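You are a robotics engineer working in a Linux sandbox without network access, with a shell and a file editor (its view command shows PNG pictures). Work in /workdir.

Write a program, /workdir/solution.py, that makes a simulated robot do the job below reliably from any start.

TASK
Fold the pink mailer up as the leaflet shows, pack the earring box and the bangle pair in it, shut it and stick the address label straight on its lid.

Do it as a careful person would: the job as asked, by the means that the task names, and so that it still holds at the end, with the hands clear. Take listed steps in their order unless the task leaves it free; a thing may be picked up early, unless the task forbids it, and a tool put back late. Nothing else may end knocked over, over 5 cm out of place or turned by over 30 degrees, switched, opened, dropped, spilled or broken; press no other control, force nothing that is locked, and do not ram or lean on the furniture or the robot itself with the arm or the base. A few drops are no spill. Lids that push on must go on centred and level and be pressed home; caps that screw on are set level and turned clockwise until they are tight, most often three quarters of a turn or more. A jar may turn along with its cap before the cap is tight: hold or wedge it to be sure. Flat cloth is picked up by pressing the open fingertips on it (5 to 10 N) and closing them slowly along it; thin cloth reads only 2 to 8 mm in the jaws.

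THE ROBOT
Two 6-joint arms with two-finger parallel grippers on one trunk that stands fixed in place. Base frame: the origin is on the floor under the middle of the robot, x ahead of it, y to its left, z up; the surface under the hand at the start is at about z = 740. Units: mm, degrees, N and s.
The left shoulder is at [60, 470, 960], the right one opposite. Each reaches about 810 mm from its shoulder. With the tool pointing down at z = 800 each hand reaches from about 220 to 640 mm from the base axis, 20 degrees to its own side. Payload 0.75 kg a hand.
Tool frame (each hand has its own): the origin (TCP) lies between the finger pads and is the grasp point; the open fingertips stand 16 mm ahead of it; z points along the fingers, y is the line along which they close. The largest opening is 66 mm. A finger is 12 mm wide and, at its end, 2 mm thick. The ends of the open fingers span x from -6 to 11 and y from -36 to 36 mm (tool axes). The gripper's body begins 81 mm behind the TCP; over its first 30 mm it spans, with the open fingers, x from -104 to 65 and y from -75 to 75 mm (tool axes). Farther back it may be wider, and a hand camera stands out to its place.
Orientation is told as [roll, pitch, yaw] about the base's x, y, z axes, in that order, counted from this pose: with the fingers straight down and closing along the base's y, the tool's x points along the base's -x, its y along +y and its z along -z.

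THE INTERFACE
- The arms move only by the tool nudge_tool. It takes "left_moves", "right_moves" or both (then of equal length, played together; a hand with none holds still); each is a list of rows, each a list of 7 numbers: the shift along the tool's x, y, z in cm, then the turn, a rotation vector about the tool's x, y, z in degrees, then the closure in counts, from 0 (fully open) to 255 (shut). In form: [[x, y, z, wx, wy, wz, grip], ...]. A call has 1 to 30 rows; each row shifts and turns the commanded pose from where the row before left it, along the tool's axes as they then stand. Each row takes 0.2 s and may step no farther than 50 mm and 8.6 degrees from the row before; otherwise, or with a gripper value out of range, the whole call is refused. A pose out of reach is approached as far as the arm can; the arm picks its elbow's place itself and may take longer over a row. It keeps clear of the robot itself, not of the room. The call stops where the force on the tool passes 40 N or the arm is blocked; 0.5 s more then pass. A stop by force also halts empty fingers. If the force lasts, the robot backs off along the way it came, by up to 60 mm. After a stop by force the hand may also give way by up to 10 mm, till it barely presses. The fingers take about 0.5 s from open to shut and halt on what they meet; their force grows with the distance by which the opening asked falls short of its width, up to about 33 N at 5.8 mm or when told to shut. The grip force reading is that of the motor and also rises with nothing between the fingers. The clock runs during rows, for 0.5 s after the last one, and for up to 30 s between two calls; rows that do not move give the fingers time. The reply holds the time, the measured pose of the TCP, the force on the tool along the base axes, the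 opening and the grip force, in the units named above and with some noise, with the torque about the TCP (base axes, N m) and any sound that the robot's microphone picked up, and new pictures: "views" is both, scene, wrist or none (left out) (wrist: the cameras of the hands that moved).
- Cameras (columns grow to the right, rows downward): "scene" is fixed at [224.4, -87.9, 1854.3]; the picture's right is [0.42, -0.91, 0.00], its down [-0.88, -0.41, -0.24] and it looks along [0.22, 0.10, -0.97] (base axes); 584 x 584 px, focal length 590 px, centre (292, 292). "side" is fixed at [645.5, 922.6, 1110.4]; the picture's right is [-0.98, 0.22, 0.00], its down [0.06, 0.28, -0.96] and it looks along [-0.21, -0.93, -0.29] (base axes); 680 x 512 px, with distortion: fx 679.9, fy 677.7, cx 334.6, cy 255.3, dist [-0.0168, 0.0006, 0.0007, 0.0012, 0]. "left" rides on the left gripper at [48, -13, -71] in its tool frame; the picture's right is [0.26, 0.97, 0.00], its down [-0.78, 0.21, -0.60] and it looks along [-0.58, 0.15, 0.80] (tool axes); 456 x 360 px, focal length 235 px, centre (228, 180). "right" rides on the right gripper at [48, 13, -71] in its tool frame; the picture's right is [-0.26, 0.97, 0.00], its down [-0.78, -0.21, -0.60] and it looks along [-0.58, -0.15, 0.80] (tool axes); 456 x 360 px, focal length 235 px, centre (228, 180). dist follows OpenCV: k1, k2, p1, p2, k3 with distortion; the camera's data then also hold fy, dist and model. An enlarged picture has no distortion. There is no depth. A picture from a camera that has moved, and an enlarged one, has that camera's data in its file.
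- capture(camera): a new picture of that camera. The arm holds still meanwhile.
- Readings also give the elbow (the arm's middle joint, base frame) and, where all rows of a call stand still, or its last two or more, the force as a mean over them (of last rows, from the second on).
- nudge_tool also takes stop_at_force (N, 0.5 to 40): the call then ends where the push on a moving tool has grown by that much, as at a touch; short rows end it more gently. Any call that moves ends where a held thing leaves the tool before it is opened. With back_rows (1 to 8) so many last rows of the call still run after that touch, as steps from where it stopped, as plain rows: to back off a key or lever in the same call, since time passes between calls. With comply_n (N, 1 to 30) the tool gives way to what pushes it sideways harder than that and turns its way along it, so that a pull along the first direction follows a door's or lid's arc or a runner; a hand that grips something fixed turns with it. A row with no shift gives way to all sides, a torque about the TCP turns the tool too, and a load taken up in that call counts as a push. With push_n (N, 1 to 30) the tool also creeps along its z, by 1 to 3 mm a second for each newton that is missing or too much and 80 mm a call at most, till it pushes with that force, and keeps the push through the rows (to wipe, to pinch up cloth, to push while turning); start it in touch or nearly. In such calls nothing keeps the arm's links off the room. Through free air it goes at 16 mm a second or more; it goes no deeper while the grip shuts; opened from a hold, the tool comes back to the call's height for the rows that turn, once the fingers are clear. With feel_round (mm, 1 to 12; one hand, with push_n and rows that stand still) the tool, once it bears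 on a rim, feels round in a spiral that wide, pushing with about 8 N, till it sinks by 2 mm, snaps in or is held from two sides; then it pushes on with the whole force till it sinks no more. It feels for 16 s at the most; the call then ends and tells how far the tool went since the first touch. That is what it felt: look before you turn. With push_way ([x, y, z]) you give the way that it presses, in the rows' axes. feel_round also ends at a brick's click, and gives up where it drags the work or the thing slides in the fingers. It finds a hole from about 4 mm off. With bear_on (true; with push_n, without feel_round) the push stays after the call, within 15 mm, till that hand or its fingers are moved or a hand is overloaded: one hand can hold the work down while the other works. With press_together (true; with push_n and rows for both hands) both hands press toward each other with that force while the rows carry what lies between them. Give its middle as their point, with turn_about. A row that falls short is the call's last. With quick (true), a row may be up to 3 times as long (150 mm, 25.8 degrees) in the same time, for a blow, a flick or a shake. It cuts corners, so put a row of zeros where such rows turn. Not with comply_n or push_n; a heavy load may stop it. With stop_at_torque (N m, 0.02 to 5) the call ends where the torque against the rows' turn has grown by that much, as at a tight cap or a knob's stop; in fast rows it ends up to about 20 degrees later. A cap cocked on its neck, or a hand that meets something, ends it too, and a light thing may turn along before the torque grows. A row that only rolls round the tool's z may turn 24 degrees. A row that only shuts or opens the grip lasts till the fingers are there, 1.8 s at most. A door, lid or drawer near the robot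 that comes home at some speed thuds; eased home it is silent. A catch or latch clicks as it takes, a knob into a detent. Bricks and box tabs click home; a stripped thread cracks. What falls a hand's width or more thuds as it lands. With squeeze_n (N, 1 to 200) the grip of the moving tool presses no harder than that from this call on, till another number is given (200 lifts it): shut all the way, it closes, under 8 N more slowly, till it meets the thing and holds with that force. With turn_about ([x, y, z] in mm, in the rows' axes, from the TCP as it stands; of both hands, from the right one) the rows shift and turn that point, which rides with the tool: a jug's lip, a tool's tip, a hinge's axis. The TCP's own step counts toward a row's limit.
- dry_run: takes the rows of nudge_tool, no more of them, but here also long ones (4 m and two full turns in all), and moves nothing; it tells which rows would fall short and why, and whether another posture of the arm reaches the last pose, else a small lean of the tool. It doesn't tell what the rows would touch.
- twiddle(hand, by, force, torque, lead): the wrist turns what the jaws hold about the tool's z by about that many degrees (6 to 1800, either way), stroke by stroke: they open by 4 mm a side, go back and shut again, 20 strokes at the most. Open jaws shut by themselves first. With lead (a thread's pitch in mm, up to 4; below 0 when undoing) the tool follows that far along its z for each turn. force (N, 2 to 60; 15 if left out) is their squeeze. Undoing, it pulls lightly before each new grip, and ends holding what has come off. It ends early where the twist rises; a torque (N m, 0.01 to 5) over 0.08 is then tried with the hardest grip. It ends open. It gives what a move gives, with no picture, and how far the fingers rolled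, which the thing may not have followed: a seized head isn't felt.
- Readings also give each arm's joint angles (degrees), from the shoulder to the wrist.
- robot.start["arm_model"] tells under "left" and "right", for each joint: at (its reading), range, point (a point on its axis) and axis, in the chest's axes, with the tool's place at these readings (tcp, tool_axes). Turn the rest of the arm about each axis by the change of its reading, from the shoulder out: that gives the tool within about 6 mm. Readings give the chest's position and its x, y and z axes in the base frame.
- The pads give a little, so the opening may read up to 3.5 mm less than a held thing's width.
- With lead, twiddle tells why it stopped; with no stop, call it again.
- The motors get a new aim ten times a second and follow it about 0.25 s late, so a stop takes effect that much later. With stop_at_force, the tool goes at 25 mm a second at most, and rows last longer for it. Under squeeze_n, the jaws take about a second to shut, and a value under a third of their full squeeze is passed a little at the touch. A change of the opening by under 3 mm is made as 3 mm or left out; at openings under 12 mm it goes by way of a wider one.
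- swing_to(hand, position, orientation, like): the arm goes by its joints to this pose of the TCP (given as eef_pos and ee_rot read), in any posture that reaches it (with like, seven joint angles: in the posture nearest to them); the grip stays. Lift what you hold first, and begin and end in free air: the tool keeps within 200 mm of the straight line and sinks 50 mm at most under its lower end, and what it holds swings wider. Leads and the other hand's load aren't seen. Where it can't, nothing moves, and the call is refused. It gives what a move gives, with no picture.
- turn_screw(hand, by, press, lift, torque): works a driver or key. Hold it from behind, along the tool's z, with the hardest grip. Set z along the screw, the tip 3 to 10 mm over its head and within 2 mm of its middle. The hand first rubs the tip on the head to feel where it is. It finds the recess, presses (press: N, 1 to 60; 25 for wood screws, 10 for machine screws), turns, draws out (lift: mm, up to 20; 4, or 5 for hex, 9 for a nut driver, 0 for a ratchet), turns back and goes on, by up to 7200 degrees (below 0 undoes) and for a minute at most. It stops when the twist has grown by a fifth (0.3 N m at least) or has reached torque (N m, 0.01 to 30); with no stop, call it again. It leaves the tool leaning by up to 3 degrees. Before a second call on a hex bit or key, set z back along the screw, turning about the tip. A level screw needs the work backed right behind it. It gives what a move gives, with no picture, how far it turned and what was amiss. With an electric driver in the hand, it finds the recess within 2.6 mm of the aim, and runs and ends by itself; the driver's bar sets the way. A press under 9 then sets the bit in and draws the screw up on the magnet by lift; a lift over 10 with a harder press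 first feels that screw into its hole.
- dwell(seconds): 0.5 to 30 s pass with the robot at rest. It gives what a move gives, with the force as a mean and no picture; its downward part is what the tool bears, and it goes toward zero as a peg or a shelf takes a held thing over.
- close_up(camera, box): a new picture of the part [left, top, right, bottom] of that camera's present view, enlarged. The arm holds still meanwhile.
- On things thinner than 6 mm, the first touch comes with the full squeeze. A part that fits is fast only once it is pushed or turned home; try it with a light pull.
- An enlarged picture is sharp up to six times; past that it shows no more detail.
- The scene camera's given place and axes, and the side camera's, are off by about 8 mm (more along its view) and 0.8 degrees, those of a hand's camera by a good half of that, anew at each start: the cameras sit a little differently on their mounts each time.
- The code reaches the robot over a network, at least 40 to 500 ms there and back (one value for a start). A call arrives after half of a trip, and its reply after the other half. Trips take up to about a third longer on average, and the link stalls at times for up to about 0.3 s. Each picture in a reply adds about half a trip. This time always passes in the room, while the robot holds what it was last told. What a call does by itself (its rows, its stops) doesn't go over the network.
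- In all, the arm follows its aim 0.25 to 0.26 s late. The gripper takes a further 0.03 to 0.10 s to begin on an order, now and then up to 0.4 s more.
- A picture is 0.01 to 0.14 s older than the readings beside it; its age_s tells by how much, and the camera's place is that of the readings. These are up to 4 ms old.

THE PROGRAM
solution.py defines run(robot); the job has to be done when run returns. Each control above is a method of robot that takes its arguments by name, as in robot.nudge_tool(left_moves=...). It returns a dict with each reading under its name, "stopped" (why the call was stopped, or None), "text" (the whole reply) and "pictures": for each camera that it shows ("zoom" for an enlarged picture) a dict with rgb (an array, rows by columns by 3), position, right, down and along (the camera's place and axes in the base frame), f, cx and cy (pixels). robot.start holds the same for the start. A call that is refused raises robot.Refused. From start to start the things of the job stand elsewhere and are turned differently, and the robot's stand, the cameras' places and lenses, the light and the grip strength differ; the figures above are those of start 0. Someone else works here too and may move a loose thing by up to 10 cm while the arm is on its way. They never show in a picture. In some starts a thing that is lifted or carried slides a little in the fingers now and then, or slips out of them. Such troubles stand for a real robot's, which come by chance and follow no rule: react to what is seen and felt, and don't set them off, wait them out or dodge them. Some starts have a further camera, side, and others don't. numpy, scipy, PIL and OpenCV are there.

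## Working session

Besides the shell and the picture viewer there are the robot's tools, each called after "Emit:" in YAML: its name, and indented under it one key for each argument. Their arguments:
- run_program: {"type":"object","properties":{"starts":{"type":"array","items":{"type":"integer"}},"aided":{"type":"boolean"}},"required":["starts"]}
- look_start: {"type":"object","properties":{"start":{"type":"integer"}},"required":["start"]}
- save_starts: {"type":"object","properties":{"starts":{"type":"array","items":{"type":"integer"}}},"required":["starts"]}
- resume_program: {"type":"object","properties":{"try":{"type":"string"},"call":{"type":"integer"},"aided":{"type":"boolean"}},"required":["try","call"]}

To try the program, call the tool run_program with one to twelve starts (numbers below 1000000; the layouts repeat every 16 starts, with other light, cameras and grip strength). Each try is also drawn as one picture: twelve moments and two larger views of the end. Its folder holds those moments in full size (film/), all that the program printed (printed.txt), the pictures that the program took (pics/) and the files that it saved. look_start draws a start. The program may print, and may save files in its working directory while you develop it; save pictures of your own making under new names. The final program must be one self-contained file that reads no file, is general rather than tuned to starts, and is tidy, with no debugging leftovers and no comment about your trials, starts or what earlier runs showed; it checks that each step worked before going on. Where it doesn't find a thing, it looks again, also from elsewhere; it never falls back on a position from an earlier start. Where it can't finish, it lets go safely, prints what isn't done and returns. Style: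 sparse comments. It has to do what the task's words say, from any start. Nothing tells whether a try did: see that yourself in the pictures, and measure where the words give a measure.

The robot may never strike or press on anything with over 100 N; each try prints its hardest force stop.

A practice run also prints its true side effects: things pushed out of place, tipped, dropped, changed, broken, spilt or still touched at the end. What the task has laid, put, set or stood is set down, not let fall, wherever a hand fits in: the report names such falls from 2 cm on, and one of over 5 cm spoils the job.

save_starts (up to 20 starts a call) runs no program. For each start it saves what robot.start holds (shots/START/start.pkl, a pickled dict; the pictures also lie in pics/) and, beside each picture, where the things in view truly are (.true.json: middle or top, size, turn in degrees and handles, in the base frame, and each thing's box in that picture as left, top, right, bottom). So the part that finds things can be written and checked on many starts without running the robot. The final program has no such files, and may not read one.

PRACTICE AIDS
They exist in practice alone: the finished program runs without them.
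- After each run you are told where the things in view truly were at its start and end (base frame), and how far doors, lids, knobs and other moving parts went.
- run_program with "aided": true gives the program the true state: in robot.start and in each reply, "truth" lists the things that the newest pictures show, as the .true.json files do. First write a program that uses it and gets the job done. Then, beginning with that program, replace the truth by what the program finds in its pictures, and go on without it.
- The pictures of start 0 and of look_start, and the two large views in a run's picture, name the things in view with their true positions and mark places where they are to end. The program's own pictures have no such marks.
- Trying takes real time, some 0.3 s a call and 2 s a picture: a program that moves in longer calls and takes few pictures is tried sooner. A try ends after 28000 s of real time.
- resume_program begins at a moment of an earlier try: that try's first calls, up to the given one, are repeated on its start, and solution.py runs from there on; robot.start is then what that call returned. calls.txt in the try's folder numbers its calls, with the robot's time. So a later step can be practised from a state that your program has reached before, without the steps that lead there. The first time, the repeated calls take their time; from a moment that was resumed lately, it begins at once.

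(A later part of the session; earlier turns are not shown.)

```bash
cd /workdir && ls -la . src runs shots | head -100 && cat src/a_core.py
```

```text
.:
total 12368
drwxr-xr-x  7 agent agent    4096 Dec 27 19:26 .
drwxr-xr-x 22 root  root     4096 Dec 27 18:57 ..
-rw-r--r--  1 agent agent 2361974 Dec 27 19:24 a.png
-rw-r--r--  1 agent agent     569 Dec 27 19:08 an1.py
-rw-r--r--  1 agent agent     940 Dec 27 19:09 an2.py
-rw-r--r--  1 agent agent    1034 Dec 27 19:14 an3.py
-rw-r--r--  1 agent agent    1788 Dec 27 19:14 an4.py
-rw-r--r--  1 agent agent     817 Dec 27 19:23 an5.py
-rw-r--r--  1 agent agent    1472 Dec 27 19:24 an6.py
-rw-r--r--  1 agent agent 2793787 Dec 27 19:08 b.png
-rw-r--r--  1 agent agent   18621 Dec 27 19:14 cal1.pkl
-rw-r--r--  1 agent agent   19259 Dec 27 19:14 cal10.pkl
-rw-r--r--  1 agent agent   11621 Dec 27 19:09 cal3.pkl
-rw-r--r--  1 agent agent    2149 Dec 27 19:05 e1.py
-rw-r--r--  1 agent agent    1271 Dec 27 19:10 e2.py
-rw-r--r--  1 agent agent    1128 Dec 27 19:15 e3.py
-rw-r--r--  1 agent agent    1330 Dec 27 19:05 geo.py
-rw-r--r--  1 agent agent    1203 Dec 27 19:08 kin.py
-rw-r--r--  1 agent agent    2621 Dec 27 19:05 lib0.py
-rw-r--r--  1 agent agent 3785786 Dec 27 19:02 m0.png
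-rw-r--r--  1 agent agent 3557557 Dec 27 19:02 m1.png
-rw-r--r--  1 agent agent     854 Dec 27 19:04 mont.py
drwxr-xr-x  2 agent agent    4096 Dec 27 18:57 pics
-rw-r--r--  1 agent agent    1109 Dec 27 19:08 rect.py
drwxr-xr-x 10 agent agent    4096 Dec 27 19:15 runs
drwxr-xr-x 18 agent agent    4096 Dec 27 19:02 shots
-rw-r--r--  1 agent agent    4933 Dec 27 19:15 solution.py
drwxr-xr-x  2 agent agent    4096 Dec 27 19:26 src
drwxr-xr-x  3 agent agent    4096 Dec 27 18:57 start0
-rw-r--r--  1 agent agent     740 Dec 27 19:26 t_find.py
-rw-r--r--  1 agent agent    3158 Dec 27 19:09 vis0.py

runs:
total 40
drwxr-xr-x 10 agent agent 4096 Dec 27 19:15 .
drwxr-xr-x  7 agent agent 4096 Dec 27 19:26 ..
drwxr-xr-x  4 agent agent 4096 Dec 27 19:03 002_start0
drwxr-xr-x  4 agent agent 4096 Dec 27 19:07 003_start3
drwxr-xr-x  4 agent agent 4096 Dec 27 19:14 004_start1
drwxr-xr-x  4 agent agent 4096 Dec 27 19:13 004_start10
drwxr-xr-x  4 agent agent 4096 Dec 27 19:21 005_start1
drwxr-xr-x  4 agent agent 4096 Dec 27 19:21 005_start10
drwxr-xr-x  4 agent agent 4096 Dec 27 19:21 005_start3
drwxr-xr-x  4 agent agent 4096 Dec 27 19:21 005_start6

shots:
total 72
drwxr-xr-x 18 agent agent 4096 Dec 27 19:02 .
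drwxr-xr-x  7 agent agent 4096 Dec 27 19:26 ..
drwxr-xr-x  3 agent agent 4096 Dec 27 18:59 0
drwxr-xr-x  3 agent agent 4096 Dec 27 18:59 1
drwxr-xr-x  3 agent agent 4096 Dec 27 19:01 10
drwxr-xr-x  3 agent agent 4096 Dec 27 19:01 11
drwxr-xr-x  3 agent agent 4096 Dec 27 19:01 12
drwxr-xr-x  3 agent agent 4096 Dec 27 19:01 13
drwxr-xr-x  3 agent agent 4096 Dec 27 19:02 14
drwxr-xr-x  3 agent agent 4096 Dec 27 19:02 15
drwxr-xr-x  3 agent agent 4096 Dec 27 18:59 2
drwxr-xr-x  3 agent agent 4096 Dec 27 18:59 3
drwxr-xr-x  3 agent agent 4096 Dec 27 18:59 4
drwxr-xr-x  3 agent agent 4096 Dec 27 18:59 5
drwxr-xr-x  3 agent agent 4096 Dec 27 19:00 6
drwxr-xr-x  3 agent agent 4096 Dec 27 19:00 7
drwxr-xr-x  3 agent agent 4096 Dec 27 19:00 8
drwxr-xr-x  3 agent agent 4096 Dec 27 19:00 9

src:
total 36
drwxr-xr-x 2 agent agent  4096 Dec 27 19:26 .
drwxr-xr-x 7 agent agent  4096 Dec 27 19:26 ..
-rw-r--r-- 1 agent agent 13357 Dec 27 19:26 a_core.py
-rw-r--r-- 1 agent agent 10098 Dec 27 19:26 b_mailer.py
"""Fold the pink mailer, pack it, shut it and label it."""
from collections import namedtuple

import cv2
import numpy as np
from scipy.optimize import least_squares
from scipy.spatial.transform import Rotation

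TABLE = 740.0
CARD = 2.9
TIP = np.array([3.5, 0.0, 16.0])
OPEN = 66.0
X, Y, Z = np.eye(3)

Pose = namedtuple("Pose", "p R gap")


class Trouble(Exception):
    """A step that could not be done."""


def turn(vector):
    return Rotation.from_rotvec(np.array(vector, float), degrees=True).as_matrix()


def turn_of(matrix):
    return Rotation.from_matrix(matrix).as_rotvec(degrees=True)


def spin(axis, degrees):
    c, s = cosd(degrees), sind(degrees)
    x, y, z = axis
    cross = np.array([[0, -z, y], [z, 0, -x], [-y, x, 0]])
    return c * np.eye(3) + s * cross + (1 - c) * np.outer(axis, axis)


def cosd(degrees):
    return np.cos(np.radians(degrees))


def sind(degrees):
    return np.sin(np.radians(degrees))


def atand(y, x):
    return np.degrees(np.arctan2(y, x))


def wrap(degrees, period=360):
    return (degrees + period / 2) % period - period / 2


def norm(v):
    return float(np.linalg.norm(v))


def unit(v):
    return np.asarray(v, float) / norm(v)


def axes(z, x):
    """Tool axes with the fingers along z and the tool's x as near to x as can be."""
    z = unit(z)
    x = unit(np.asarray(x, float) - z * np.dot(x, z))
    return np.column_stack([x, np.cross(z, x), z])


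DOWN = axes(-Z, -X)


def blend(a, b, t):
    return Pose(a.p + t * (b.p - a.p), a.R @ turn(t * turn_of(a.R.T @ b.R)), a.gap + t * (b.gap - a.gap))


def shifted(pose, by):
    return pose._replace(p=pose.p + by)


# ---------------------------------------------------------------- the arms

class Arm:
    """Kinematics, calibration and friction of one arm. Poses are those of the fingertips' middle."""

    LOW = np.array([-175, -104, 2, -175, -105, -175])
    HIGH = np.array([175, 70, 178, 175, 126, 175])
    UPPER, FORE, HAND = np.array([60.0, 0, 300]), 300.0, 199.75

    def __init__(self, name, start):
        self.name = name
        self.side = 1 if name == "left" else -1
        self.shoulder = np.array(start["arm_model"][name]["point"][1]) + np.round(start["chest position"])
        self.offset = np.zeros(6)
        self.give = np.array([0, 0.108, 0.12, 0.8, 0.5, 0] if self.side > 0 else [0, 0.131, 0.06, 0.8, 0.85, 0])
        self.read(start)
        p, R = self.forward(self.q)
        camera = Camera.of(start["pictures"][name])
        self.mount = R.T @ camera.R, R.T @ (camera.p - p)
        self.restart(self.q)

    def chain(self, q):
        """TCP, tool axes, and each joint's point and axis."""
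        R = spin(Z, -self.side * q[0])
        hinge = R[:, 1]
        R = R @ spin(Y, q[1])
        elbow = self.shoulder + R @ self.UPPER
        R = R @ spin(Y, q[2])
        fore = R[:, 2]
        wrist = elbow + self.FORE * fore
        R = R @ spin(Z, -self.side * q[3])
        pitch = R[:, 1]
        R = R @ spin(Y, q[4]) @ spin(Z, -self.side * q[5])
        points = np.array([self.shoulder, self.shoulder, elbow, wrist, wrist, wrist])
        ways = np.array([-self.side * Z, hinge, hinge, -self.side * fore, pitch, -self.side * R[:, 2]])
        return wrist + self.HAND * R[:, 2], R, points, ways

    def forward(self, q):
        return self.chain(q)[:2]

    def solve(self, p, R, near):
        """Joint angles for a pose of the TCP, on the wrist's branch nearest to `near`."""
        d = p - self.HAND * R[:, 2] - self.shoulder
        upper, reach = norm(self.UPPER), norm(d)
        if not 60 < reach < upper + self.FORE - 2:
            raise Trouble(f"out of the {self.name} arm's reach")
        kink = atand(self.UPPER[0], self.UPPER[2])
        bend = np.degrees(np.arccos((reach ** 2 - upper ** 2 - self.FORE ** 2) / (2 * upper * self.FORE)))
        lift = atand(np.hypot(d[0], d[1]), d[2]) - atand(self.FORE * sind(bend), upper + self.FORE * cosd(bend))
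        arm = [-self.side * atand(d[1], d[0]), lift - kink, bend + kink]
        W = (spin(Z, -self.side * arm[0]) @ spin(Y, arm[1] + arm[2])).T @ R
        roll, twist = -self.side * atand(W[1, 2], W[0, 2]), -self.side * atand(W[2, 1], -W[2, 0])
        pitch = atand(np.hypot(W[0, 2], W[1, 2]), W[2, 2])
        both = [np.array(arm + [wrap(roll + k), pitch * (-1 if k else 1), wrap(twist + k)]) for k in (0, 180)]
        return min(both, key=lambda q: norm(q - near))

    def joints(self, pose, near=None):
        """The readings at which the fingertips truly stand at a pose."""
        near = self.q_goal if near is None else near
        q = self.solve(pose.p - pose.R @ TIP, pose.R, near + self.offset) - self.offset
        if (q < self.LOW + 2.5).any() or (q > self.HIGH - 2.5).any():
            raise Trouble(f"beyond the {self.name} arm's joint limits")
        return q

    def pose_at(self, q, gap):
        p, R = self.forward(q + self.offset)
        return Pose(p + R @ TIP, R, gap)

    def read(self, reply):
        R = Rotation.from_euler("xyz", reply[self.name + "_ee_rot"], degrees=True).as_matrix() @ DOWN
        rough = np.delete(reply[self.name + "_joint angles"], 2)
        fine = self.solve(np.array(reply[self.name + "_eef_pos"]), R, rough)
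        self.q = (rough + fine) / 2 if abs(fine - rough).max() < 1 else rough
        self.width = reply[self.name + "_width"]
        self.force = np.array(reply[self.name + "_contact_force"])

    @property
    def here(self):
        return self.pose_at(self.q, self.width)

    @property
    def miss(self):
        return self.here.p - self.goal.p

    def restart(self, q_aim):
        self.aim = self.forward(q_aim)
        self.q_goal = self.q.copy()
        self.goal = self.pose_at(self.q, self.width)
        self.lean = np.zeros(6)
        self.trim = np.zeros(6)

    def weight(self, q):
        """Each joint's torque from the arm's own weight, N m."""
        _, R, points, ways = self.chain(q)
        shoulder, elbow, wrist = points[1:4]
        fore = (wrist - elbow) / self.FORE
        parts = [(0.8, shoulder + 0.72 * (elbow - shoulder), 1), (0.79, elbow + 106 * fore, 2),
                 (0.32, elbow + 251 * fore, 3), (0.41, wrist + 47 * R[:, 2], 4), (0.7, wrist + R @ [-20, 0, 111], 5)]
        torque = np.zeros(6)
        for mass, centre, last in parts:
            lever = centre - points
            torque[:last + 1] += (9.81e-3 * mass * (ways[:, 1] * lever[:, 0] - ways[:, 0] * lever[:, 1]))[:last + 1]
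        return torque

    def command(self, q):
        """The motors' aim that brings the joints to q against weight and friction."""
        self.lean = np.clip(self.lean + (q - self.q_goal) / 0.12, -1, 1)
        self.q_goal = q
        load = self.weight(q)
        friction = np.array([0.29, 0.25 + 0.046 * abs(load[1]), 0.4, 0.15, 0.12, 0.24])
        return np.clip(q - self.give * load + self.lean * friction + self.trim, self.LOW + 0.5, self.HIGH - 0.5)

    def row(self, q, gap):
        p, R = self.forward(self.command(q))
        old_p, old_R = self.aim
        self.aim = p, R
        grip = int(round(255 * (1 - np.clip(gap, 0, OPEN) / OPEN)))
        return (old_R.T @ (p - old_p) / 10).tolist() + turn_of(old_R.T @ R).tolist() + [grip]

    def correct(self):
        """Take what the joints still lack into the next command."""
        lack = self.q_goal - self.q
        for j in np.flatnonzero(abs(lack) > [0.06, 0.06, 0.08, 0.15, 0.15, 0.3]):
            self.trim[j] = np.clip(self.trim[j] + 0.8 * lack[j], -1.2, 1.2)
            self.lean[j] = np.sign(lack[j])

    def camera(self, picture):
        p, R = self.forward(self.q + self.offset)
        return Camera.of(picture)._replace(R=R @ self.mount[0], p=p + R @ self.mount[1])


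class Camera(namedtuple("Camera", "R p f centre rgb")):
    @classmethod
    def of(cls, picture):
        u, _, v = np.linalg.svd(np.column_stack([picture["right"], picture["down"], picture["along"]]))
        return cls(u @ v, np.array(picture["position"], float), picture["f"],
                   np.array([picture["cx"], picture["cy"]]), picture["rgb"])

    def project(self, points):
        d = (points - self.p) @ self.R
        return self.centre + self.f * d[..., :2] / np.maximum(d[..., 2:], 1)

    def cast(self, pixels, z):
        """Where the rays through these pixels meet the level plane at z."""
        d = (np.asarray(pixels, float) - self.centre) / self.f
        d = np.concatenate([d, np.ones_like(d[..., :1])], -1) @ self.R.T
        return self.p + d * (z - self.p[2]) / d[..., 2:]

    def moved(self, x):
        return self._replace(R=turn(x[3:6]) @ self.R, p=self.p + x[:3])


class Rig:
    """Both arms and the cameras."""

    def __init__(self, robot):
        self.robot = robot
        self.left, self.right = self.arms = Arm("left", robot.start), Arm("right", robot.start)
        self.scene = Camera.of(robot.start["pictures"]["scene"])
        self.heard = ""

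    def call(self, name, **arguments):
        reply = getattr(self.robot, name)(**arguments)
        self.heard += reply["text"]
        if "left_eef_pos" in reply:
            for arm in self.arms:
                arm.read(reply)
        return reply

    def swing(self, arm, pose):
        """Go to a pose through free air; this also makes the arm's aim known again."""
        q = arm.joints(pose, arm.q)
        p, R = arm.forward(q)
        angles = Rotation.from_matrix(R @ DOWN).as_euler("xyz", degrees=True)
        self.call("swing_to", hand=arm.name, position=p.tolist(), orientation=angles.tolist(),
                  like=np.insert(q, 2, 0).tolist())
        arm.restart(q)
        arm.goal, arm.q_goal = pose._replace(gap=arm.goal.gap), q

    def play(self, tracks, **options):
        """Run lists of (joints, gap), one entry for each row."""
        count = max(map(len, tracks.values()))
        for first in range(0, count, 30):
            rows = {}
            for arm, track in tracks.items():
                part = [track[min(i, len(track) - 1)] for i in range(first, min(first + 30, count))]
                rows[arm.name + "_moves"] = [arm.row(q, gap) for q, gap in part]
                arm.goal = arm.pose_at(*part[-1])
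            reply = self.call("nudge_tool", views="none", **rows, **options)
            if reply["stopped"] or "out of reach" in reply["text"]:
                for arm in tracks:
                    gap = arm.goal.gap
                    arm.restart(arm.q - arm.give * arm.weight(arm.q))
                    arm.goal = arm.goal._replace(gap=gap)
                raise Trouble(f"the arm was stopped: {reply['stopped']}")

    def move(self, ways, step=5.0, rest=0, by_joints=False, **options):
        """Lead each arm through its poses, `step` mm a row; the arms pass their n-th poses together."""
        ways = {arm: [arm.goal] + ([way] if isinstance(way, Pose) else list(way)) for arm, way in ways.items()}
        tracks = {arm: [(arm.q_goal, arm.goal.gap)] for arm in ways}
        for k in range(1, max(map(len, ways.values()))):
            legs = {arm: (way[min(k - 1, len(way) - 1)], way[min(k, len(way) - 1)]) for arm, way in ways.items()}
            ends = {arm: (tracks[arm][-1][0], arm.joints(b, tracks[arm][-1][0])) for arm, (a, b) in legs.items()}
            pace = min(1.5 + step / 3, 6.5)
            count = max(max(norm(b.p - a.p) / step, norm(turn_of(a.R.T @ b.R)) / pace,
                            abs(ends[arm][1] - ends[arm][0]).max() / (1.2 * pace), abs(b.gap - a.gap) / (3 * step))
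                        for arm, (a, b) in legs.items())
            count = max(1, int(np.ceil(count - 0.05)))
            for arm, (a, b) in legs.items():
                for t in np.arange(1, count + 1) / count:
                    pose = blend(a, b, t)
                    q = ends[arm][0] * (1 - t) + ends[arm][1] * t if by_joints else arm.joints(pose, tracks[arm][-1][0])
                    tracks[arm].append((q, pose.gap))
        self.play({arm: track[1:] + track[-1:] * rest for arm, track in tracks.items()}, **options)

    def settle(self, *arms, within=0.8, tries=3):
        """Work off what friction leaves between the fingertips and their goal, in free air."""
        for _ in range(tries):
            off = [arm for arm in arms if norm(arm.miss) > within]
            if not off:
                break
            for arm in off:
                arm.correct()
            self.play({arm: [(arm.q_goal, arm.goal.gap)] * 2 for arm in off})

    def look(self, arm):
        self.play({arm: [(arm.q_goal, arm.goal.gap)]})
        return arm.camera(self.call("capture", camera=arm.name)["pictures"][arm.name])

    def overview(self, points=None):
        """A picture of the scene camera, enlarged to take in these points."""
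        if points is None:
            picture = self.call("capture", camera="scene")["pictures"]["scene"]
        else:
            pixels = self.scene.project(np.asarray(points))
            size = np.array(self.scene.rgb.shape[1::-1])
            half = np.clip(np.ptp(pixels, axis=0).max() / 2, size.min() / 12, size.min() / 2)
            middle = np.clip((pixels.min(0) + pixels.max(0)) / 2, half, size - half)
            box = [int(v) for v in np.r_[middle - half, middle + half]]
            picture = self.call("close_up", camera="scene", box=box)["pictures"]["zoom"]
        return Camera.of(picture)._replace(R=self.scene.R, p=self.scene.p)
```

```bash
cd /workdir && cat src/b_mailer.py && cat t_find.py
```

```text
# ---------------------------------------------------------------- the mailer's shape

def both_halves(half):
    return half + [(-x, y) for x, y in half[::-1]]


def blank_panels():
    """Each panel's parent, a point and the way of its crease, and its outline on the flat blank.

    The mailer's own axes: x to its right, y to its back, z up from the table under the floor's middle.
    """
    ear = [(80, 54.5), (122.8, 54.5), (126.9, 58.6), (126.9, 96.4), (102, 110.7), (80, 112.2)]
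    wing = [(72.4, 116.8), (80.8, 117.6), (89.5, 121.3), (98.7, 127), (107.9, 135.5), (116.6, 145.7),
            (125.6, 158.8), (125.6, 188.3), (72.4, 207.2)]
    panels = {
        "floor": (None, (0, 0), X, both_halves([(83.3, -51.5), (83.3, 51.5)])),
        "front": ("floor", (0, -51.5), -X,
                  both_halves([(0.01, -103.5), (7.6, -106.6), (10.7, -114.2), (80, -114.2), (80, -51.5)])),
        "back": ("floor", (0, 51.5), X, both_halves([(80, 51.5), (80, 114.6)])),
        "lid": ("back", (0, 114.6), X, both_halves([(72.4, 114.6), (72.4, 214.3)])),
        "tuck": ("lid", (0, 214.3), X,
                 both_halves([(67.2, 214.3), (67.2, 248.5), (65.5, 257), (61.2, 264), (54.3, 268.5), (44.6, 270.7)])),
    }
    for s in (1, -1):
        sided = {
            "outer": ("floor", 83.3, [(83.3, -51.5), (89, -52.8), (146.2, -52.8), (146.2, 52.8), (89, 52.8), (83.3, 51.5)]),
            "top": (("outer", s), 146.2, [(146.2, -48.7), (153.2, -48.7), (153.2, 48.7), (146.2, 48.7)]),
            "inner": (("top", s), 153.2, [(153.2, -48.7), (213.2, -45.8), (213.2, -10.2), (216, -8.5), (216, 8.5),
                                          (213.2, 10.2), (213.2, 45.8), (153.2, 48.7)]),
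            "front ear": ("front", 80, [(x, -y) for x, y in ear[::-1]]),
            "back ear": ("back", 80, ear),
            "wing": ("lid", 72.4, wing),
        }
        for name, (parent, crease, outline) in sided.items():
            panels[name, s] = (parent, (s * crease, 0), -s * Y, [(s * x, y) for x, y in outline[::s]])
    return {name: (parent, np.array([*point, CARD / 2]), way, np.array(outline, float))
            for name, (parent, point, way, outline) in panels.items()}


PANELS = blank_panels()
SLOTS = [np.array([(x - 2.3, -10.8), (x - 2.3, 10.8), (x + 2.3, 10.8), (x + 2.3, -10.8)]) for x in (76.5, -76.5)]


class Mailer:
    """Where the mailer stands and how far each crease is folded."""

    def __init__(self, x, y, yaw, folds=None):
        self.x, self.y, self.yaw = x, y, yaw
        self.folds = dict.fromkeys(PANELS, 0.0) | (folds or {})

    @property
    def R(self):
        return spin(Z, self.yaw)

    def at(self, points):
        return np.asarray(points, float) @ self.R.T + [self.x, self.y, TABLE]

    def own(self, points):
        return (np.asarray(points, float) - [self.x, self.y, TABLE]) @ self.R

    def frames(self):
        """For each panel, the turn and shift that take the flat blank's points to the base frame."""
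        found = {None: (self.R, self.at([0, 0, 0]))}
        for name, (parent, point, way, _) in PANELS.items():
            R, p = found[parent]
            fold = spin(way, self.folds[name])
            found[name] = R @ fold, p + R @ (point - fold @ point)
        return found


def flat_cells():
    """The blank as a picture of 1 mm cells; cell [i, j] lies at x = j - 230, y = i - 130."""
    cells = np.zeros((420, 460), np.uint8)
    for *_, outline in PANELS.values():
        cv2.fillPoly(cells, [np.int32(np.round((outline + [230, 130]) * 16))], 1, shift=4)
    return cells


def flat_edges(spacing=4.0):
    """Points along the flat blank's cut edges, on its upper face, and the edges' ways."""
    cells = cv2.morphologyEx(flat_cells(), cv2.MORPH_CLOSE, np.ones((5, 5), np.uint8))
    points, ways = [], []
    for outline, hole in [(panel[3], False) for panel in PANELS.values()] + [(slot, True) for slot in SLOTS]:
        for a, b in zip(outline, np.roll(outline, -1, 0)):
            count = int(norm(b - a) / spacing)
            for t in (np.arange(count) + 0.5) / count:
                way, point = unit(b - a), a + t * (b - a)
                j, i = np.round(point + 3 * np.array([way[1], -way[0]]) + [230, 130]).astype(int)
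                if hole or not cells[i, j]:
                    points.append([*point, CARD])
                    ways.append([*way, 0])
    return np.array(points), np.array(ways)


FLAT_POINTS, FLAT_WAYS = flat_edges()


# ---------------------------------------------------------------- seeing the flat blank

def sample(image, pixels, outside=np.nan):
    pixels = np.clip(pixels - 0.5, -9, 9999).astype(np.float32)
    return cv2.remap(image, pixels[..., 0], pixels[..., 1], cv2.INTER_LINEAR,
                     borderMode=cv2.BORDER_CONSTANT, borderValue=[outside] * 3)


def smooth(rgb, sigma=0.7):
    return cv2.GaussianBlur(rgb.astype(np.float32), (0, 0), sigma)


def magenta(rgb):
    """How far each pixel leans to pink rather than to wood, whatever its brightness."""
    r, g, b = np.moveaxis(np.log(smooth(rgb) + 12), -1, 0)
    return r + b - 2 * g


def from_above(camera, image, z, corner, shape, scale):
    """The picture laid out on the level plane at z; cell [i, j] lies at corner + scale * (j, i)."""
    j, i = np.meshgrid(np.arange(shape[1]), np.arange(shape[0]))
    points = np.dstack([corner[0] + scale * j, corner[1] + scale * i, np.full(shape, z)])
    return sample(image, camera.project(points))


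def find_blank(camera):
    """The flat blank in a picture of the whole table, or None."""
    corner, scale, reach = np.array([-220.0, -780.0]), 4.0, 72
    rgb = from_above(camera, camera.rgb.astype(np.float32), TABLE + CARD, corner, (390, 300), scale)
    lit = np.nan_to_num(rgb).max(2) > 95
    pink = np.where(lit, np.clip((magenta(np.nan_to_num(rgb)) - 0.05) / 0.12, -1, 1), 0).astype(np.float32)
    cells = flat_cells()
    rim = cv2.dilate(cells, np.ones((29, 29), np.uint8)) - cells
    shape = cells.astype(np.float32) - 1.5 * rim
    j, i = np.meshgrid(*[scale * np.arange(-reach, reach + 1)] * 2)
    best = (-np.inf,)
    for yaw in range(0, 360, 3):
        own = np.dstack([i * sind(yaw) + j * cosd(yaw) + 230.5, i * cosd(yaw) - j * sind(yaw) + 130.5])
        _, score, _, place = cv2.minMaxLoc(cv2.matchTemplate(pink, sample(shape, own, 0), cv2.TM_CCORR))
        best = max(best, (score * scale ** 2 / cells.sum(), yaw, place))
    score, yaw, place = best
    return Mailer(*(corner + scale * (np.array(place) + reach)), wrap(yaw)) if score > 0.3 else None


def pink_image(rgb):
    """Pinkness for finding edges, with gaps where the dark robot is in the way."""
    image = smooth(rgb) @ np.float32([1, -2, 1])
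    dark = cv2.morphologyEx(np.uint8(rgb.max(2) < 75), cv2.MORPH_OPEN, np.ones((5, 5)))
    image[cv2.dilate(dark, np.ones((5, 5))) > 0] = np.nan
    return image


def seek_edges(camera, image, points, ways, reach, least=18):
    """For each point of an outline, the nearby pixel where the image falls off outward, and the way out."""
    pixels = camera.project(points)
    along = camera.project(points + 0.2 * ways) - pixels
    out = np.column_stack([-along[:, 1], along[:, 0]]) / np.maximum(np.hypot(*along.T), 1e-9)[:, None]
    steps = np.arange(-reach - 1.5, reach + 1.6, 0.25)
    values = sample(image, pixels[:, None] + out[:, None] * steps[:, None])
    fall, steps = np.nan_to_num(values[:, :-8] - values[:, 8:]), steps[4:-4]
    at, most = fall.argmax(1), fall.max(1)
    share = np.clip(fall - 0.6 * most[:, None], 0, None) * (abs(steps - steps[at, None]) < 2)
    offset = share @ steps / np.maximum(share.sum(1), 1e-9)
    return pixels + out * offset[:, None], out, (most > least) & (at > 0) & (at < len(steps) - 1)


def locate_camera(camera, mailer, reaches, doubt=(30, 6)):
    """The camera's pose that fits the flat blank's outline, and how many of its points fit."""
    image, points, ways = pink_image(camera.rgb), mailer.at(FLAT_POINTS), FLAT_WAYS @ mailer.R.T
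    doubt, x = np.repeat(doubt, 3), np.zeros(6)
    for reach in reaches:
        targets, out, ok = seek_edges(camera.moved(x), image, points, ways, reach)

        def misses(x):
            return np.r_[((camera.moved(x).project(points) - targets) * out).sum(1)[ok], 0.3 * x / doubt]

        fit = least_squares(misses, x, loss="cauchy", f_scale=max(0.4, reach / 6))
        x = fit.x
    return camera.moved(x), int((abs(fit.fun[:-6]) < 0.6).sum())


def locate_hand_camera(camera, mailer):
    tries = [locate_camera(camera.moved(np.r_[0, 0, 0, lean]), mailer, (25, 18, 12, 8, 5, 3))
             for lean in (0 * X, 3.5 * X, -3.5 * X, 3.5 * Y, -3.5 * Y, 4 * Z, -4 * Z)]
    return locate_camera(max(tries, key=lambda t: t[1])[0], mailer, (3, 2))


def calibrate(arms, mailer, sights):
    """Fit the joints' offsets, the cameras' mounts and the blank's place to (arm, joints, camera) sights."""
    doubt = np.r_[np.tile([0.8, 0.6, 0.6, 2.5, 1.5, 3, 5, 5, 5, 0.3, 0.3, 0.3], len(arms)), 20, 20, 4]

    def unpack(y):
        x = y * doubt
        found = {arm: (v[:6], (turn(v[9:]) @ arm.mount[0], arm.mount[1] + v[6:9]))
                 for arm, v in zip(arms, x[:-3].reshape(-1, 12))}
        return found, Mailer(mailer.x + x[-3], mailer.y + x[-2], mailer.yaw + x[-1])

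    def misses(y):
        found, placed = unpack(y)
        rest = []
        for arm, q, camera in sights:
            offset, mount = found[arm]
            p, R = arm.forward(q + offset)
            rest += [(placed.at(mailer.own(camera.p)) - p - R @ mount[1]) / 0.5,
                     turn_of(placed.R @ mailer.R.T @ camera.R @ (R @ mount[0]).T) / 0.12]
        return np.concatenate(rest + [y])

    fit = least_squares(misses, least_squares(misses, np.zeros(len(doubt))).x, loss="soft_l1", f_scale=2)
    found, placed = unpack(fit.x)
    if np.median(abs(fit.fun[:-len(doubt)])) > 2:
        raise Trouble("the hands' pictures of the blank do not agree")
    for arm, (offset, mount) in found.items():
        arm.offset, arm.mount = offset, mount
        arm.goal = arm.pose_at(arm.q_goal, arm.goal.gap)
    return placed
import pickle,json,time
exec(open('src/a_core.py').read()+open('src/b_mailer.py').read())
np.set_printoptions(precision=1,suppress=True,linewidth=200)
print(len(FLAT_POINTS))
for s in range(16):
    d=pickle.load(open(f'shots/{s}/start.pkl','rb')); t=json.load(open(f'shots/{s}/pics/000_scene.true.json'))['things']
    t=[x for x in t if x['name']=='pink mailer'][0]
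    c=Camera.of(d['pictures']['scene']); t0=time.time(); m=find_blank(c)
    if m is None: print(s,None); continue
    c2,n=locate_camera(c,m,(8,5,3,2),(8,.8))
    a=Arm('left',d); b=Arm('right',d)
    print(s,np.array([m.x,m.y,m.yaw])-[*t['centre'][:2],t['yaw']],n,round(time.time()-t0,1),a.here.p-a.here.R@TIP-d['left_eef_pos'],b.here.p-b.here.R@TIP-d['right_eef_pos'])
```

```bash
cd /workdir && sed -i 's/shape = cells.astype(np.float32) - 1.5 \* rim/shape = np.float32(cells - 1.5 * rim)/' src/b_mailer.py && python3 t_find.py
```

```text
410
0 [ 2. -8.  0.] 277 0.2 [ 0.4 -0.1  0.1] [ 0.4  0.3 -0.1]
1 [10. -8.  0.] 285 0.2 [ 0.4 -0.1 -0. ] [ 0.2  0.  -0.2]
2 [19. -3. -1.] 310 0.2 [ 0.2 -0.1 -0.2] [-0.1  0.3 -0.3]
3 [14. -2. -1.] 294 0.2 [ 0.2 -0.2  0.1] [ 0.2  0.3 -0.2]
4 [10.  3.  0.] 220 0.2 [ 0.2 -0.4 -0.3] [0.1 0.  0. ]
5 [  3. -25.   1.] 265 0.2 [ 0.1 -0.2 -0. ] [ 0.2  0.1 -0.4]
6 [ 8. -6.  1.] 211 0.2 [ 0.2 -0.2 -0.2] [ 0.1  0.1 -0.4]
7 [-1. -2.  1.] 185 0.2 [ 0.1  0.  -0.1] [ 0.1  0.1 -0.2]
8 [-12.   6.   1.] 211 0.2 [ 0.2 -0.2 -0.3] [-0.   0.2  0. ]
9 [-10.   3.   0.] 262 0.2 [ 0.1  0.1 -0.1] [-0.1  0.2 -0. ]
10 [3. 9. 1.] 281 0.2 [ 0.   0.1 -0.1] [0.1 0.1 0.1]
11 [-2. 20. -1.] 321 0.2 [ 0.  -0.1 -0.1] [-0.1  0.2 -0.3]
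12 [1. 4. 1.] 323 0.2 [ 0.2  0.1 -0.2] [ 0.1  0.2 -0.1]
13 [-4.  9. -1.] 225 0.2 [ 0.1 -0.2  0.2] [-0.1  0.2 -0.1]
14 [0. 1. 1.] 140 0.2 [ 0.3 -0.2 -0.1] [ 0.1 -0.  -0.2]
15 [ 2. -4. -2.] 271 0.2 [ 0.1 -0.1 -0.3] [ 0.1  0.1 -0. ]
```

View /workdir/start0/pics/000_side.png

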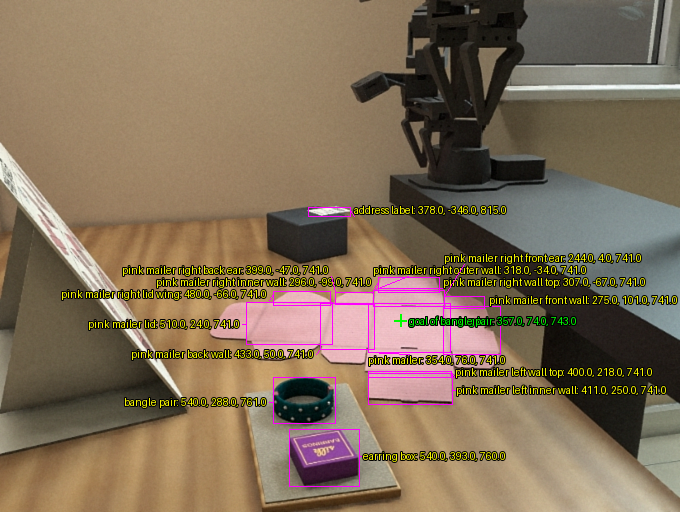

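View /workdir/start0/pics/000_scene.png

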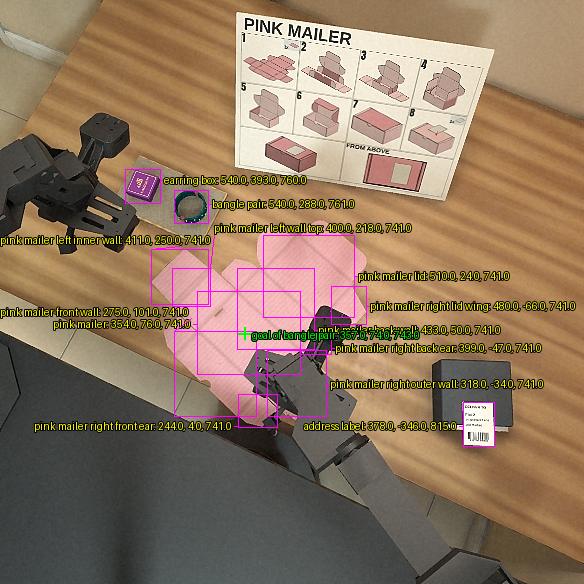

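```bash
cd /workdir && python3 - <<'E'
import json
for s in range(16):
    t=json.load(open(f'shots/{s}/pics/000_scene.true.json'))['things']
    d={x['name']:x for x in t}
    g=lambda n:(d[n].get('centre') or d[n].get('top'),d[n].get('yaw')) if n in d else None
    print(s,g('pink mailer'),g('earring box'),g('bangle pair'),g('address label'))
t=json.load(open(f'shots/3/pics/000_scene.true.json'))
print([k for k in t]); 
for x in t['things'][:20]: print(json.dumps(x)[:420])
E
cat lib0.py; ls runs/005_start3; head -5 runs/005_start3/calls.txt | cut -c1-300
```

```text
0 ([354.0, 76.0, 741.0], -108.0) ([540.0, 393.0, 760.0], 6.0) ([540.0, 288.0, 761.0], 0.0) ([378.0, -346.0, 815.0], -68.0)
1 ([290.0, 32.0, 741.0], -78.0) ([358.0, 451.0, 760.0], -30.0) ([297.0, 365.0, 761.0], -36.0) ([396.0, -325.0, 815.0], -67.0)
2 ([357.0, 43.0, 741.0], -62.0) ([422.0, 333.0, 760.0], 138.0) ([500.0, 403.0, 761.0], 132.0) ([389.0, -361.0, 815.0], -53.0)
3 ([362.0, 34.0, 741.0], -92.0) ([585.0, 383.0, 760.0], -49.0) ([499.0, 322.0, 761.0], -55.0) ([447.0, -332.0, 815.0], -85.0)
4 ([250.0, -43.0, 741.0], -66.0) ([342.0, 339.0, 760.0], 7.0) ([344.0, 234.0, 761.0], 1.0) ([310.0, -379.0, 815.0], -73.0)
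5 ([293.0, -3.0, 741.0], -112.0) ([311.0, 377.0, 760.0], 159.0) ([360.0, 470.0, 761.0], 153.0) ([336.0, -276.0, 815.0], -105.0)
6 ([260.0, -38.0, 741.0], -106.0) ([307.0, 321.0, 760.0], 67.0) ([399.0, 270.0, 761.0], 61.0) ([345.0, -370.0, 815.0], -74.0)
7 ([265.0, -50.0, 741.0], -118.0) ([413.0, 357.0, 760.0], -4.0) ([395.0, 253.0, 761.0], -10.0) ([379.0, -374.0, 815.0], -70.0)
8 ([308.0, -62.0, 741.0], -73.0) ([494.0, 299.0, 760.0], -101.0) ([394.0, 329.0, 761.0], -107.0) ([365.0, -367.0, 815.0], -56.0)
9 ([270.0, 81.0, 741.0], -93.0) ([455.0, 411.0, 760.0], -32.0) ([390.0, 328.0, 761.0], -38.0) ([372.0, -315.0, 815.0], -104.0)
10 ([293.0, 7.0, 741.0], -88.0) ([357.0, 300.0, 760.0], 118.0) ([454.0, 339.0, 761.0], 112.0) ([402.0, -362.0, 815.0], -100.0)
11 ([358.0, 52.0, 741.0], -80.0) ([325.0, 413.0, 760.0], 73.0) ([422.0, 371.0, 761.0], 67.0) ([362.0, -293.0, 815.0], -72.0)
12 ([327.0, -100.0, 741.0], -82.0) ([389.0, 270.0, 760.0], 100.0) ([494.0, 279.0, 761.0], 94.0) ([332.0, -434.0, 815.0], -100.0)
13 ([260.0, -5.0, 741.0], -116.0) ([439.0, 345.0, 760.0], -127.0) ([363.0, 417.0, 761.0], -133.0) ([345.0, -315.0, 815.0], -96.0)
14 ([236.0, -1.0, 741.0], -97.0) ([434.0, 373.0, 760.0], -133.0) ([365.0, 452.0, 761.0], -139.0) ([398.0, -256.0, 815.0], -89.0)
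15 ([382.0, -136.0, 741.0], -109.0) ([479.0, 177.0, 760.0], -115.0) ([388.0, 230.0, 761.0], -121.0) ([429.0, -462.0, 815.0], -115.0)
['time_s', 'things']
{"name": "pink mailer", "centre": [362.0, 34.0, 741.0], "size": [166.0, 103.0, 3.0], "yaw": -92.0, "tilt": 0, "foot_top_z": [740.0, 743.0], "box": [265, 306, 362, 379]}
{"name": "earring box", "centre": [585.0, 383.0, 760.0], "size": [50.0, 50.0, 19.0], "yaw": -49.0, "tilt": 0, "foot_top_z": [751.0, 770.0], "box": [90, 272, 127, 307]}
{"name": "pink mailer inside", "top": [366.0, 33.0, 743.0], "size": [122.0, 76.0], "yaw": -92.0}
{"name": "bangle pair", "centre": [499.0, 322.0, 761.0], "size": [63.0, 63.0, 21.0], "yaw": -55.0, "tilt": 0, "foot_top_z": [751.0, 772.0], "box": [133, 303, 167, 337]}
{"name": "address label", "centre": [447.0, -332.0, 815.0], "size": [50.0, 70.0, 0.0], "yaw": -85.0, "tilt": 0, "foot_top_z": [815.0, 816.0], "box": [460, 214, 500, 255]}
{"name": "pink mailer left inner wall", "centre": [369.0, 217.0, 741.0], "handles": [[370.0, 241.0, 741.0]], "moves": "turns", "axis": [1.0, -0.04, 0.0], "pivot": [368.0, 187.0, 741.0], "now": -0.0, "shut_open": [90.0, 0.0], "box": [206, 349, 244, 395]}
{"name": "pink mailer left wall top", "centre": [368.0, 183.0, 741.0], "moves": "turns", "axis": [1.0, -0.04, 0.0], "pivot": [367.0, 180.0, 741.0], "now": -0.0, "shut_open": [90.0, 0.0], "box": [235, 352, 247, 388]}
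{"name": "pink mailer left outer wall", "centre": [366.0, 148.0, 741.0], "moves": "turns", "axis": [1.0, -0.04, 0.0], "pivot": [365.0, 117.0, 741.0], "now": -0.0, "shut_open": [90.0, 0.0], "box": [238, 329, 280, 389]}
{"name": "pink mailer left front ear", "centre": [284.0, 139.0, 741.0], "handles": [[289.0, 156.0, 741.0]], "moves": "turns", "axis": [1.0, -0.04, 0.0], "pivot": [281.0, 116.0, 741.0], "now": -0.0, "shut_open": [90.0, 0.0], "box": [259, 380, 290, 412]}
{"name": "pink mailer left back ear", "centre": [447.0, 133.0, 741.0], "handles": [[444.0, 150.0, 741.0]], "moves": "turns", "axis": [1.0, -0.04, 0.0], "pivot": [449.0, 110.0, 741.0], "now": 0.0, "shut_open": [90.0, 0.0], "box": [244, 300, 266, 331]}
{"name": "pink mailer left lid wing", "centre": [530.0, 122.0, 741.0], "handles": [[540.0, 145.0, 741.0]], "moves": "turns", "axis": [1.0, -0.04, 0.0], "pivot": [527.0, 100.0, 741.0], "now": 0.0, "shut_open": [90.0, 0.0], "box": [226, 255, 261, 297]}
{"name": "pink mailer front wall", "centre": [279.0, 37.0, 741.0], "moves": "turns", "axis": [0.04, 1.0, 0.0], "pivot": [311.0, 35.0, 741.0], "now": 0.0, "shut_open": [90.0, 0.0], "box": [281, 356, 371, 410]}
{"name": "pink mailer right front ear", "centre": [277.0, -66.0, 741.0], "handles": [[280.0, -83.0, 741.0]], "moves": "turns", "axis": [-1.0, 0.04, 0.0], "pivot": [275.0, -43.0, 741.0], "now": -0.0, "shut_open": [90.0, 0.0], "box": [361, 351, 391, 386]}
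{"name": "pink mailer back wall", "centre": [445.0, 30.0, 741.0], "moves": "turns", "axis": [-0.04, -1.0, 0.0], "pivot": [413.0, 32.0, 741.0], "now": -0.0, "shut_open": [90.0, 0.0], "box": [258, 277, 345, 328]}
{"name": "order board", "centre": [540.0, 351.0, 745.0], "size": [120.0, 200.0, 11.0], "yaw": -55.0, "tilt": 0, "foot_top_z": [740.0, 751.0], "box": [74, 256, 179, 361]}
{"name": "pink mailer right outer wall", "centre": [358.0, -81.0, 741.0], "moves": "turns", "axis": [-1.0, 0.04, 0.0], "pivot": [359.0, -50.0, 741.0], "now": -0.0, "shut_open": [90.0, 0.0], "box": [346, 303, 393, 355]}
import numpy as np, json, pickle, time
from scipy.spatial.transform import Rotation as Rot
np.set_printoptions(precision=1,suppress=True,linewidth=200)
R0=np.diag([-1.,1,-1])
def rpy2R(e): return Rot.from_euler('xyz',e,degrees=True).as_matrix()@R0
def R2rpy(R): return Rot.from_matrix(R@R0).as_euler('xyz',degrees=True)
def rv(v): return Rot.from_rotvec(np.asarray(v,float),degrees=True).as_matrix()
def vr(R): return Rot.from_matrix(R).as_rotvec(degrees=True)
def unit(v): v=np.asarray(v,float); return v/np.linalg.norm(v)
def frame(z,x):
    z=unit(z); x=np.asarray(x,float); x=unit(x-z*(x@z)); return np.stack([x,np.cross(z,x),z],1)
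class B:
    def __init__(s,robot):
        s.r=robot; s.last=robot.start; s.log=[]; s.cmd={}; s.grip={}
        for h in('left','right'):
            s.cmd[h]=s.pose(h); s.grip[h]=0 if s.last[h+'_width']>60 else 255
    def pose(s,h): return np.array(s.last[h+'_eef_pos']),rpy2R(s.last[h+'_ee_rot'])
    def call(s,name,tag='',**k):
        r=getattr(s.r,name)(**k)
        if 'left_eef_pos' in r: s.last=r
        s.log.append(dict(name=name,tag=tag,args=k,reply=r,cmd={h:(p.copy(),R.copy()) for h,(p,R) in s.cmd.items()}))
        return r
    def show(s,h,tag=''):
        p,R=s.pose(h); c,C=s.cmd[h]; r=s.last
        print(f"{len(s.log):3d} {tag} {h} t={r['t']} p",p,'err',p-c,'rerr',vr(R@C.T),'F',r[h+'_contact_force'],'w',r[h+'_width'],r[h+'_grip_force'],r['stopped'] or '', [l for l in r['text'].split('\n') if not l.startswith(('left_','right_','chest','t:'))] or '')
    def swing(s,h,p,R):
        s.cmd[h]=(np.array(p,float),R)
        return s.call('swing_to',hand=h,position=[float(x) for x in p],orientation=[float(x) for x in R2rpy(R)])
    def rows(s,h,way,step=40,turn=8):
        rows=[]; p,R=s.cmd[h]
        for w in way:
            q,Q=np.array(w[0],float),w[1]
            if len(w)>2 and w[2] is not None: s.grip[h]=w[2]
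            a=vr(R.T@Q); n=max(1,int(np.ceil(max(np.linalg.norm(q-p)/step,np.linalg.norm(a)/turn))))
            d=(q-p)/n
            for i in range(n):
                rows.append([float(x) for x in R.T@d/10]+[float(x) for x in a/n]+[s.grip[h]])
                R=R@rv(a/n)
            p=q; R=Q
        s.cmd[h]=(p,R)
        return rows
    def go(s,h,way,step=40,turn=8,tag='',hold=0,**k):
        rows=s.rows(h,way,step,turn)+[[0,0,0,0,0,0,s.grip[h]]]*hold
        k.setdefault('views','none')
        while rows:
            r=s.call('nudge_tool',tag=tag,**{h+'_moves':rows[:30]},**k); rows=rows[30:]
            if r['stopped']: break
        s.show(h,tag)
        return r
    def save(s): pickle.dump(s.log,open('log.pkl','wb'))
calls.txt
film
film.png
log.pkl
pics
printed.txt
solution.py
1 1.4 s swing_to
2 3.5 s swing_to
3 5.7 s nudge_tool
4 8.4 s nudge_tool
5 11.0 s nudge_tool
```

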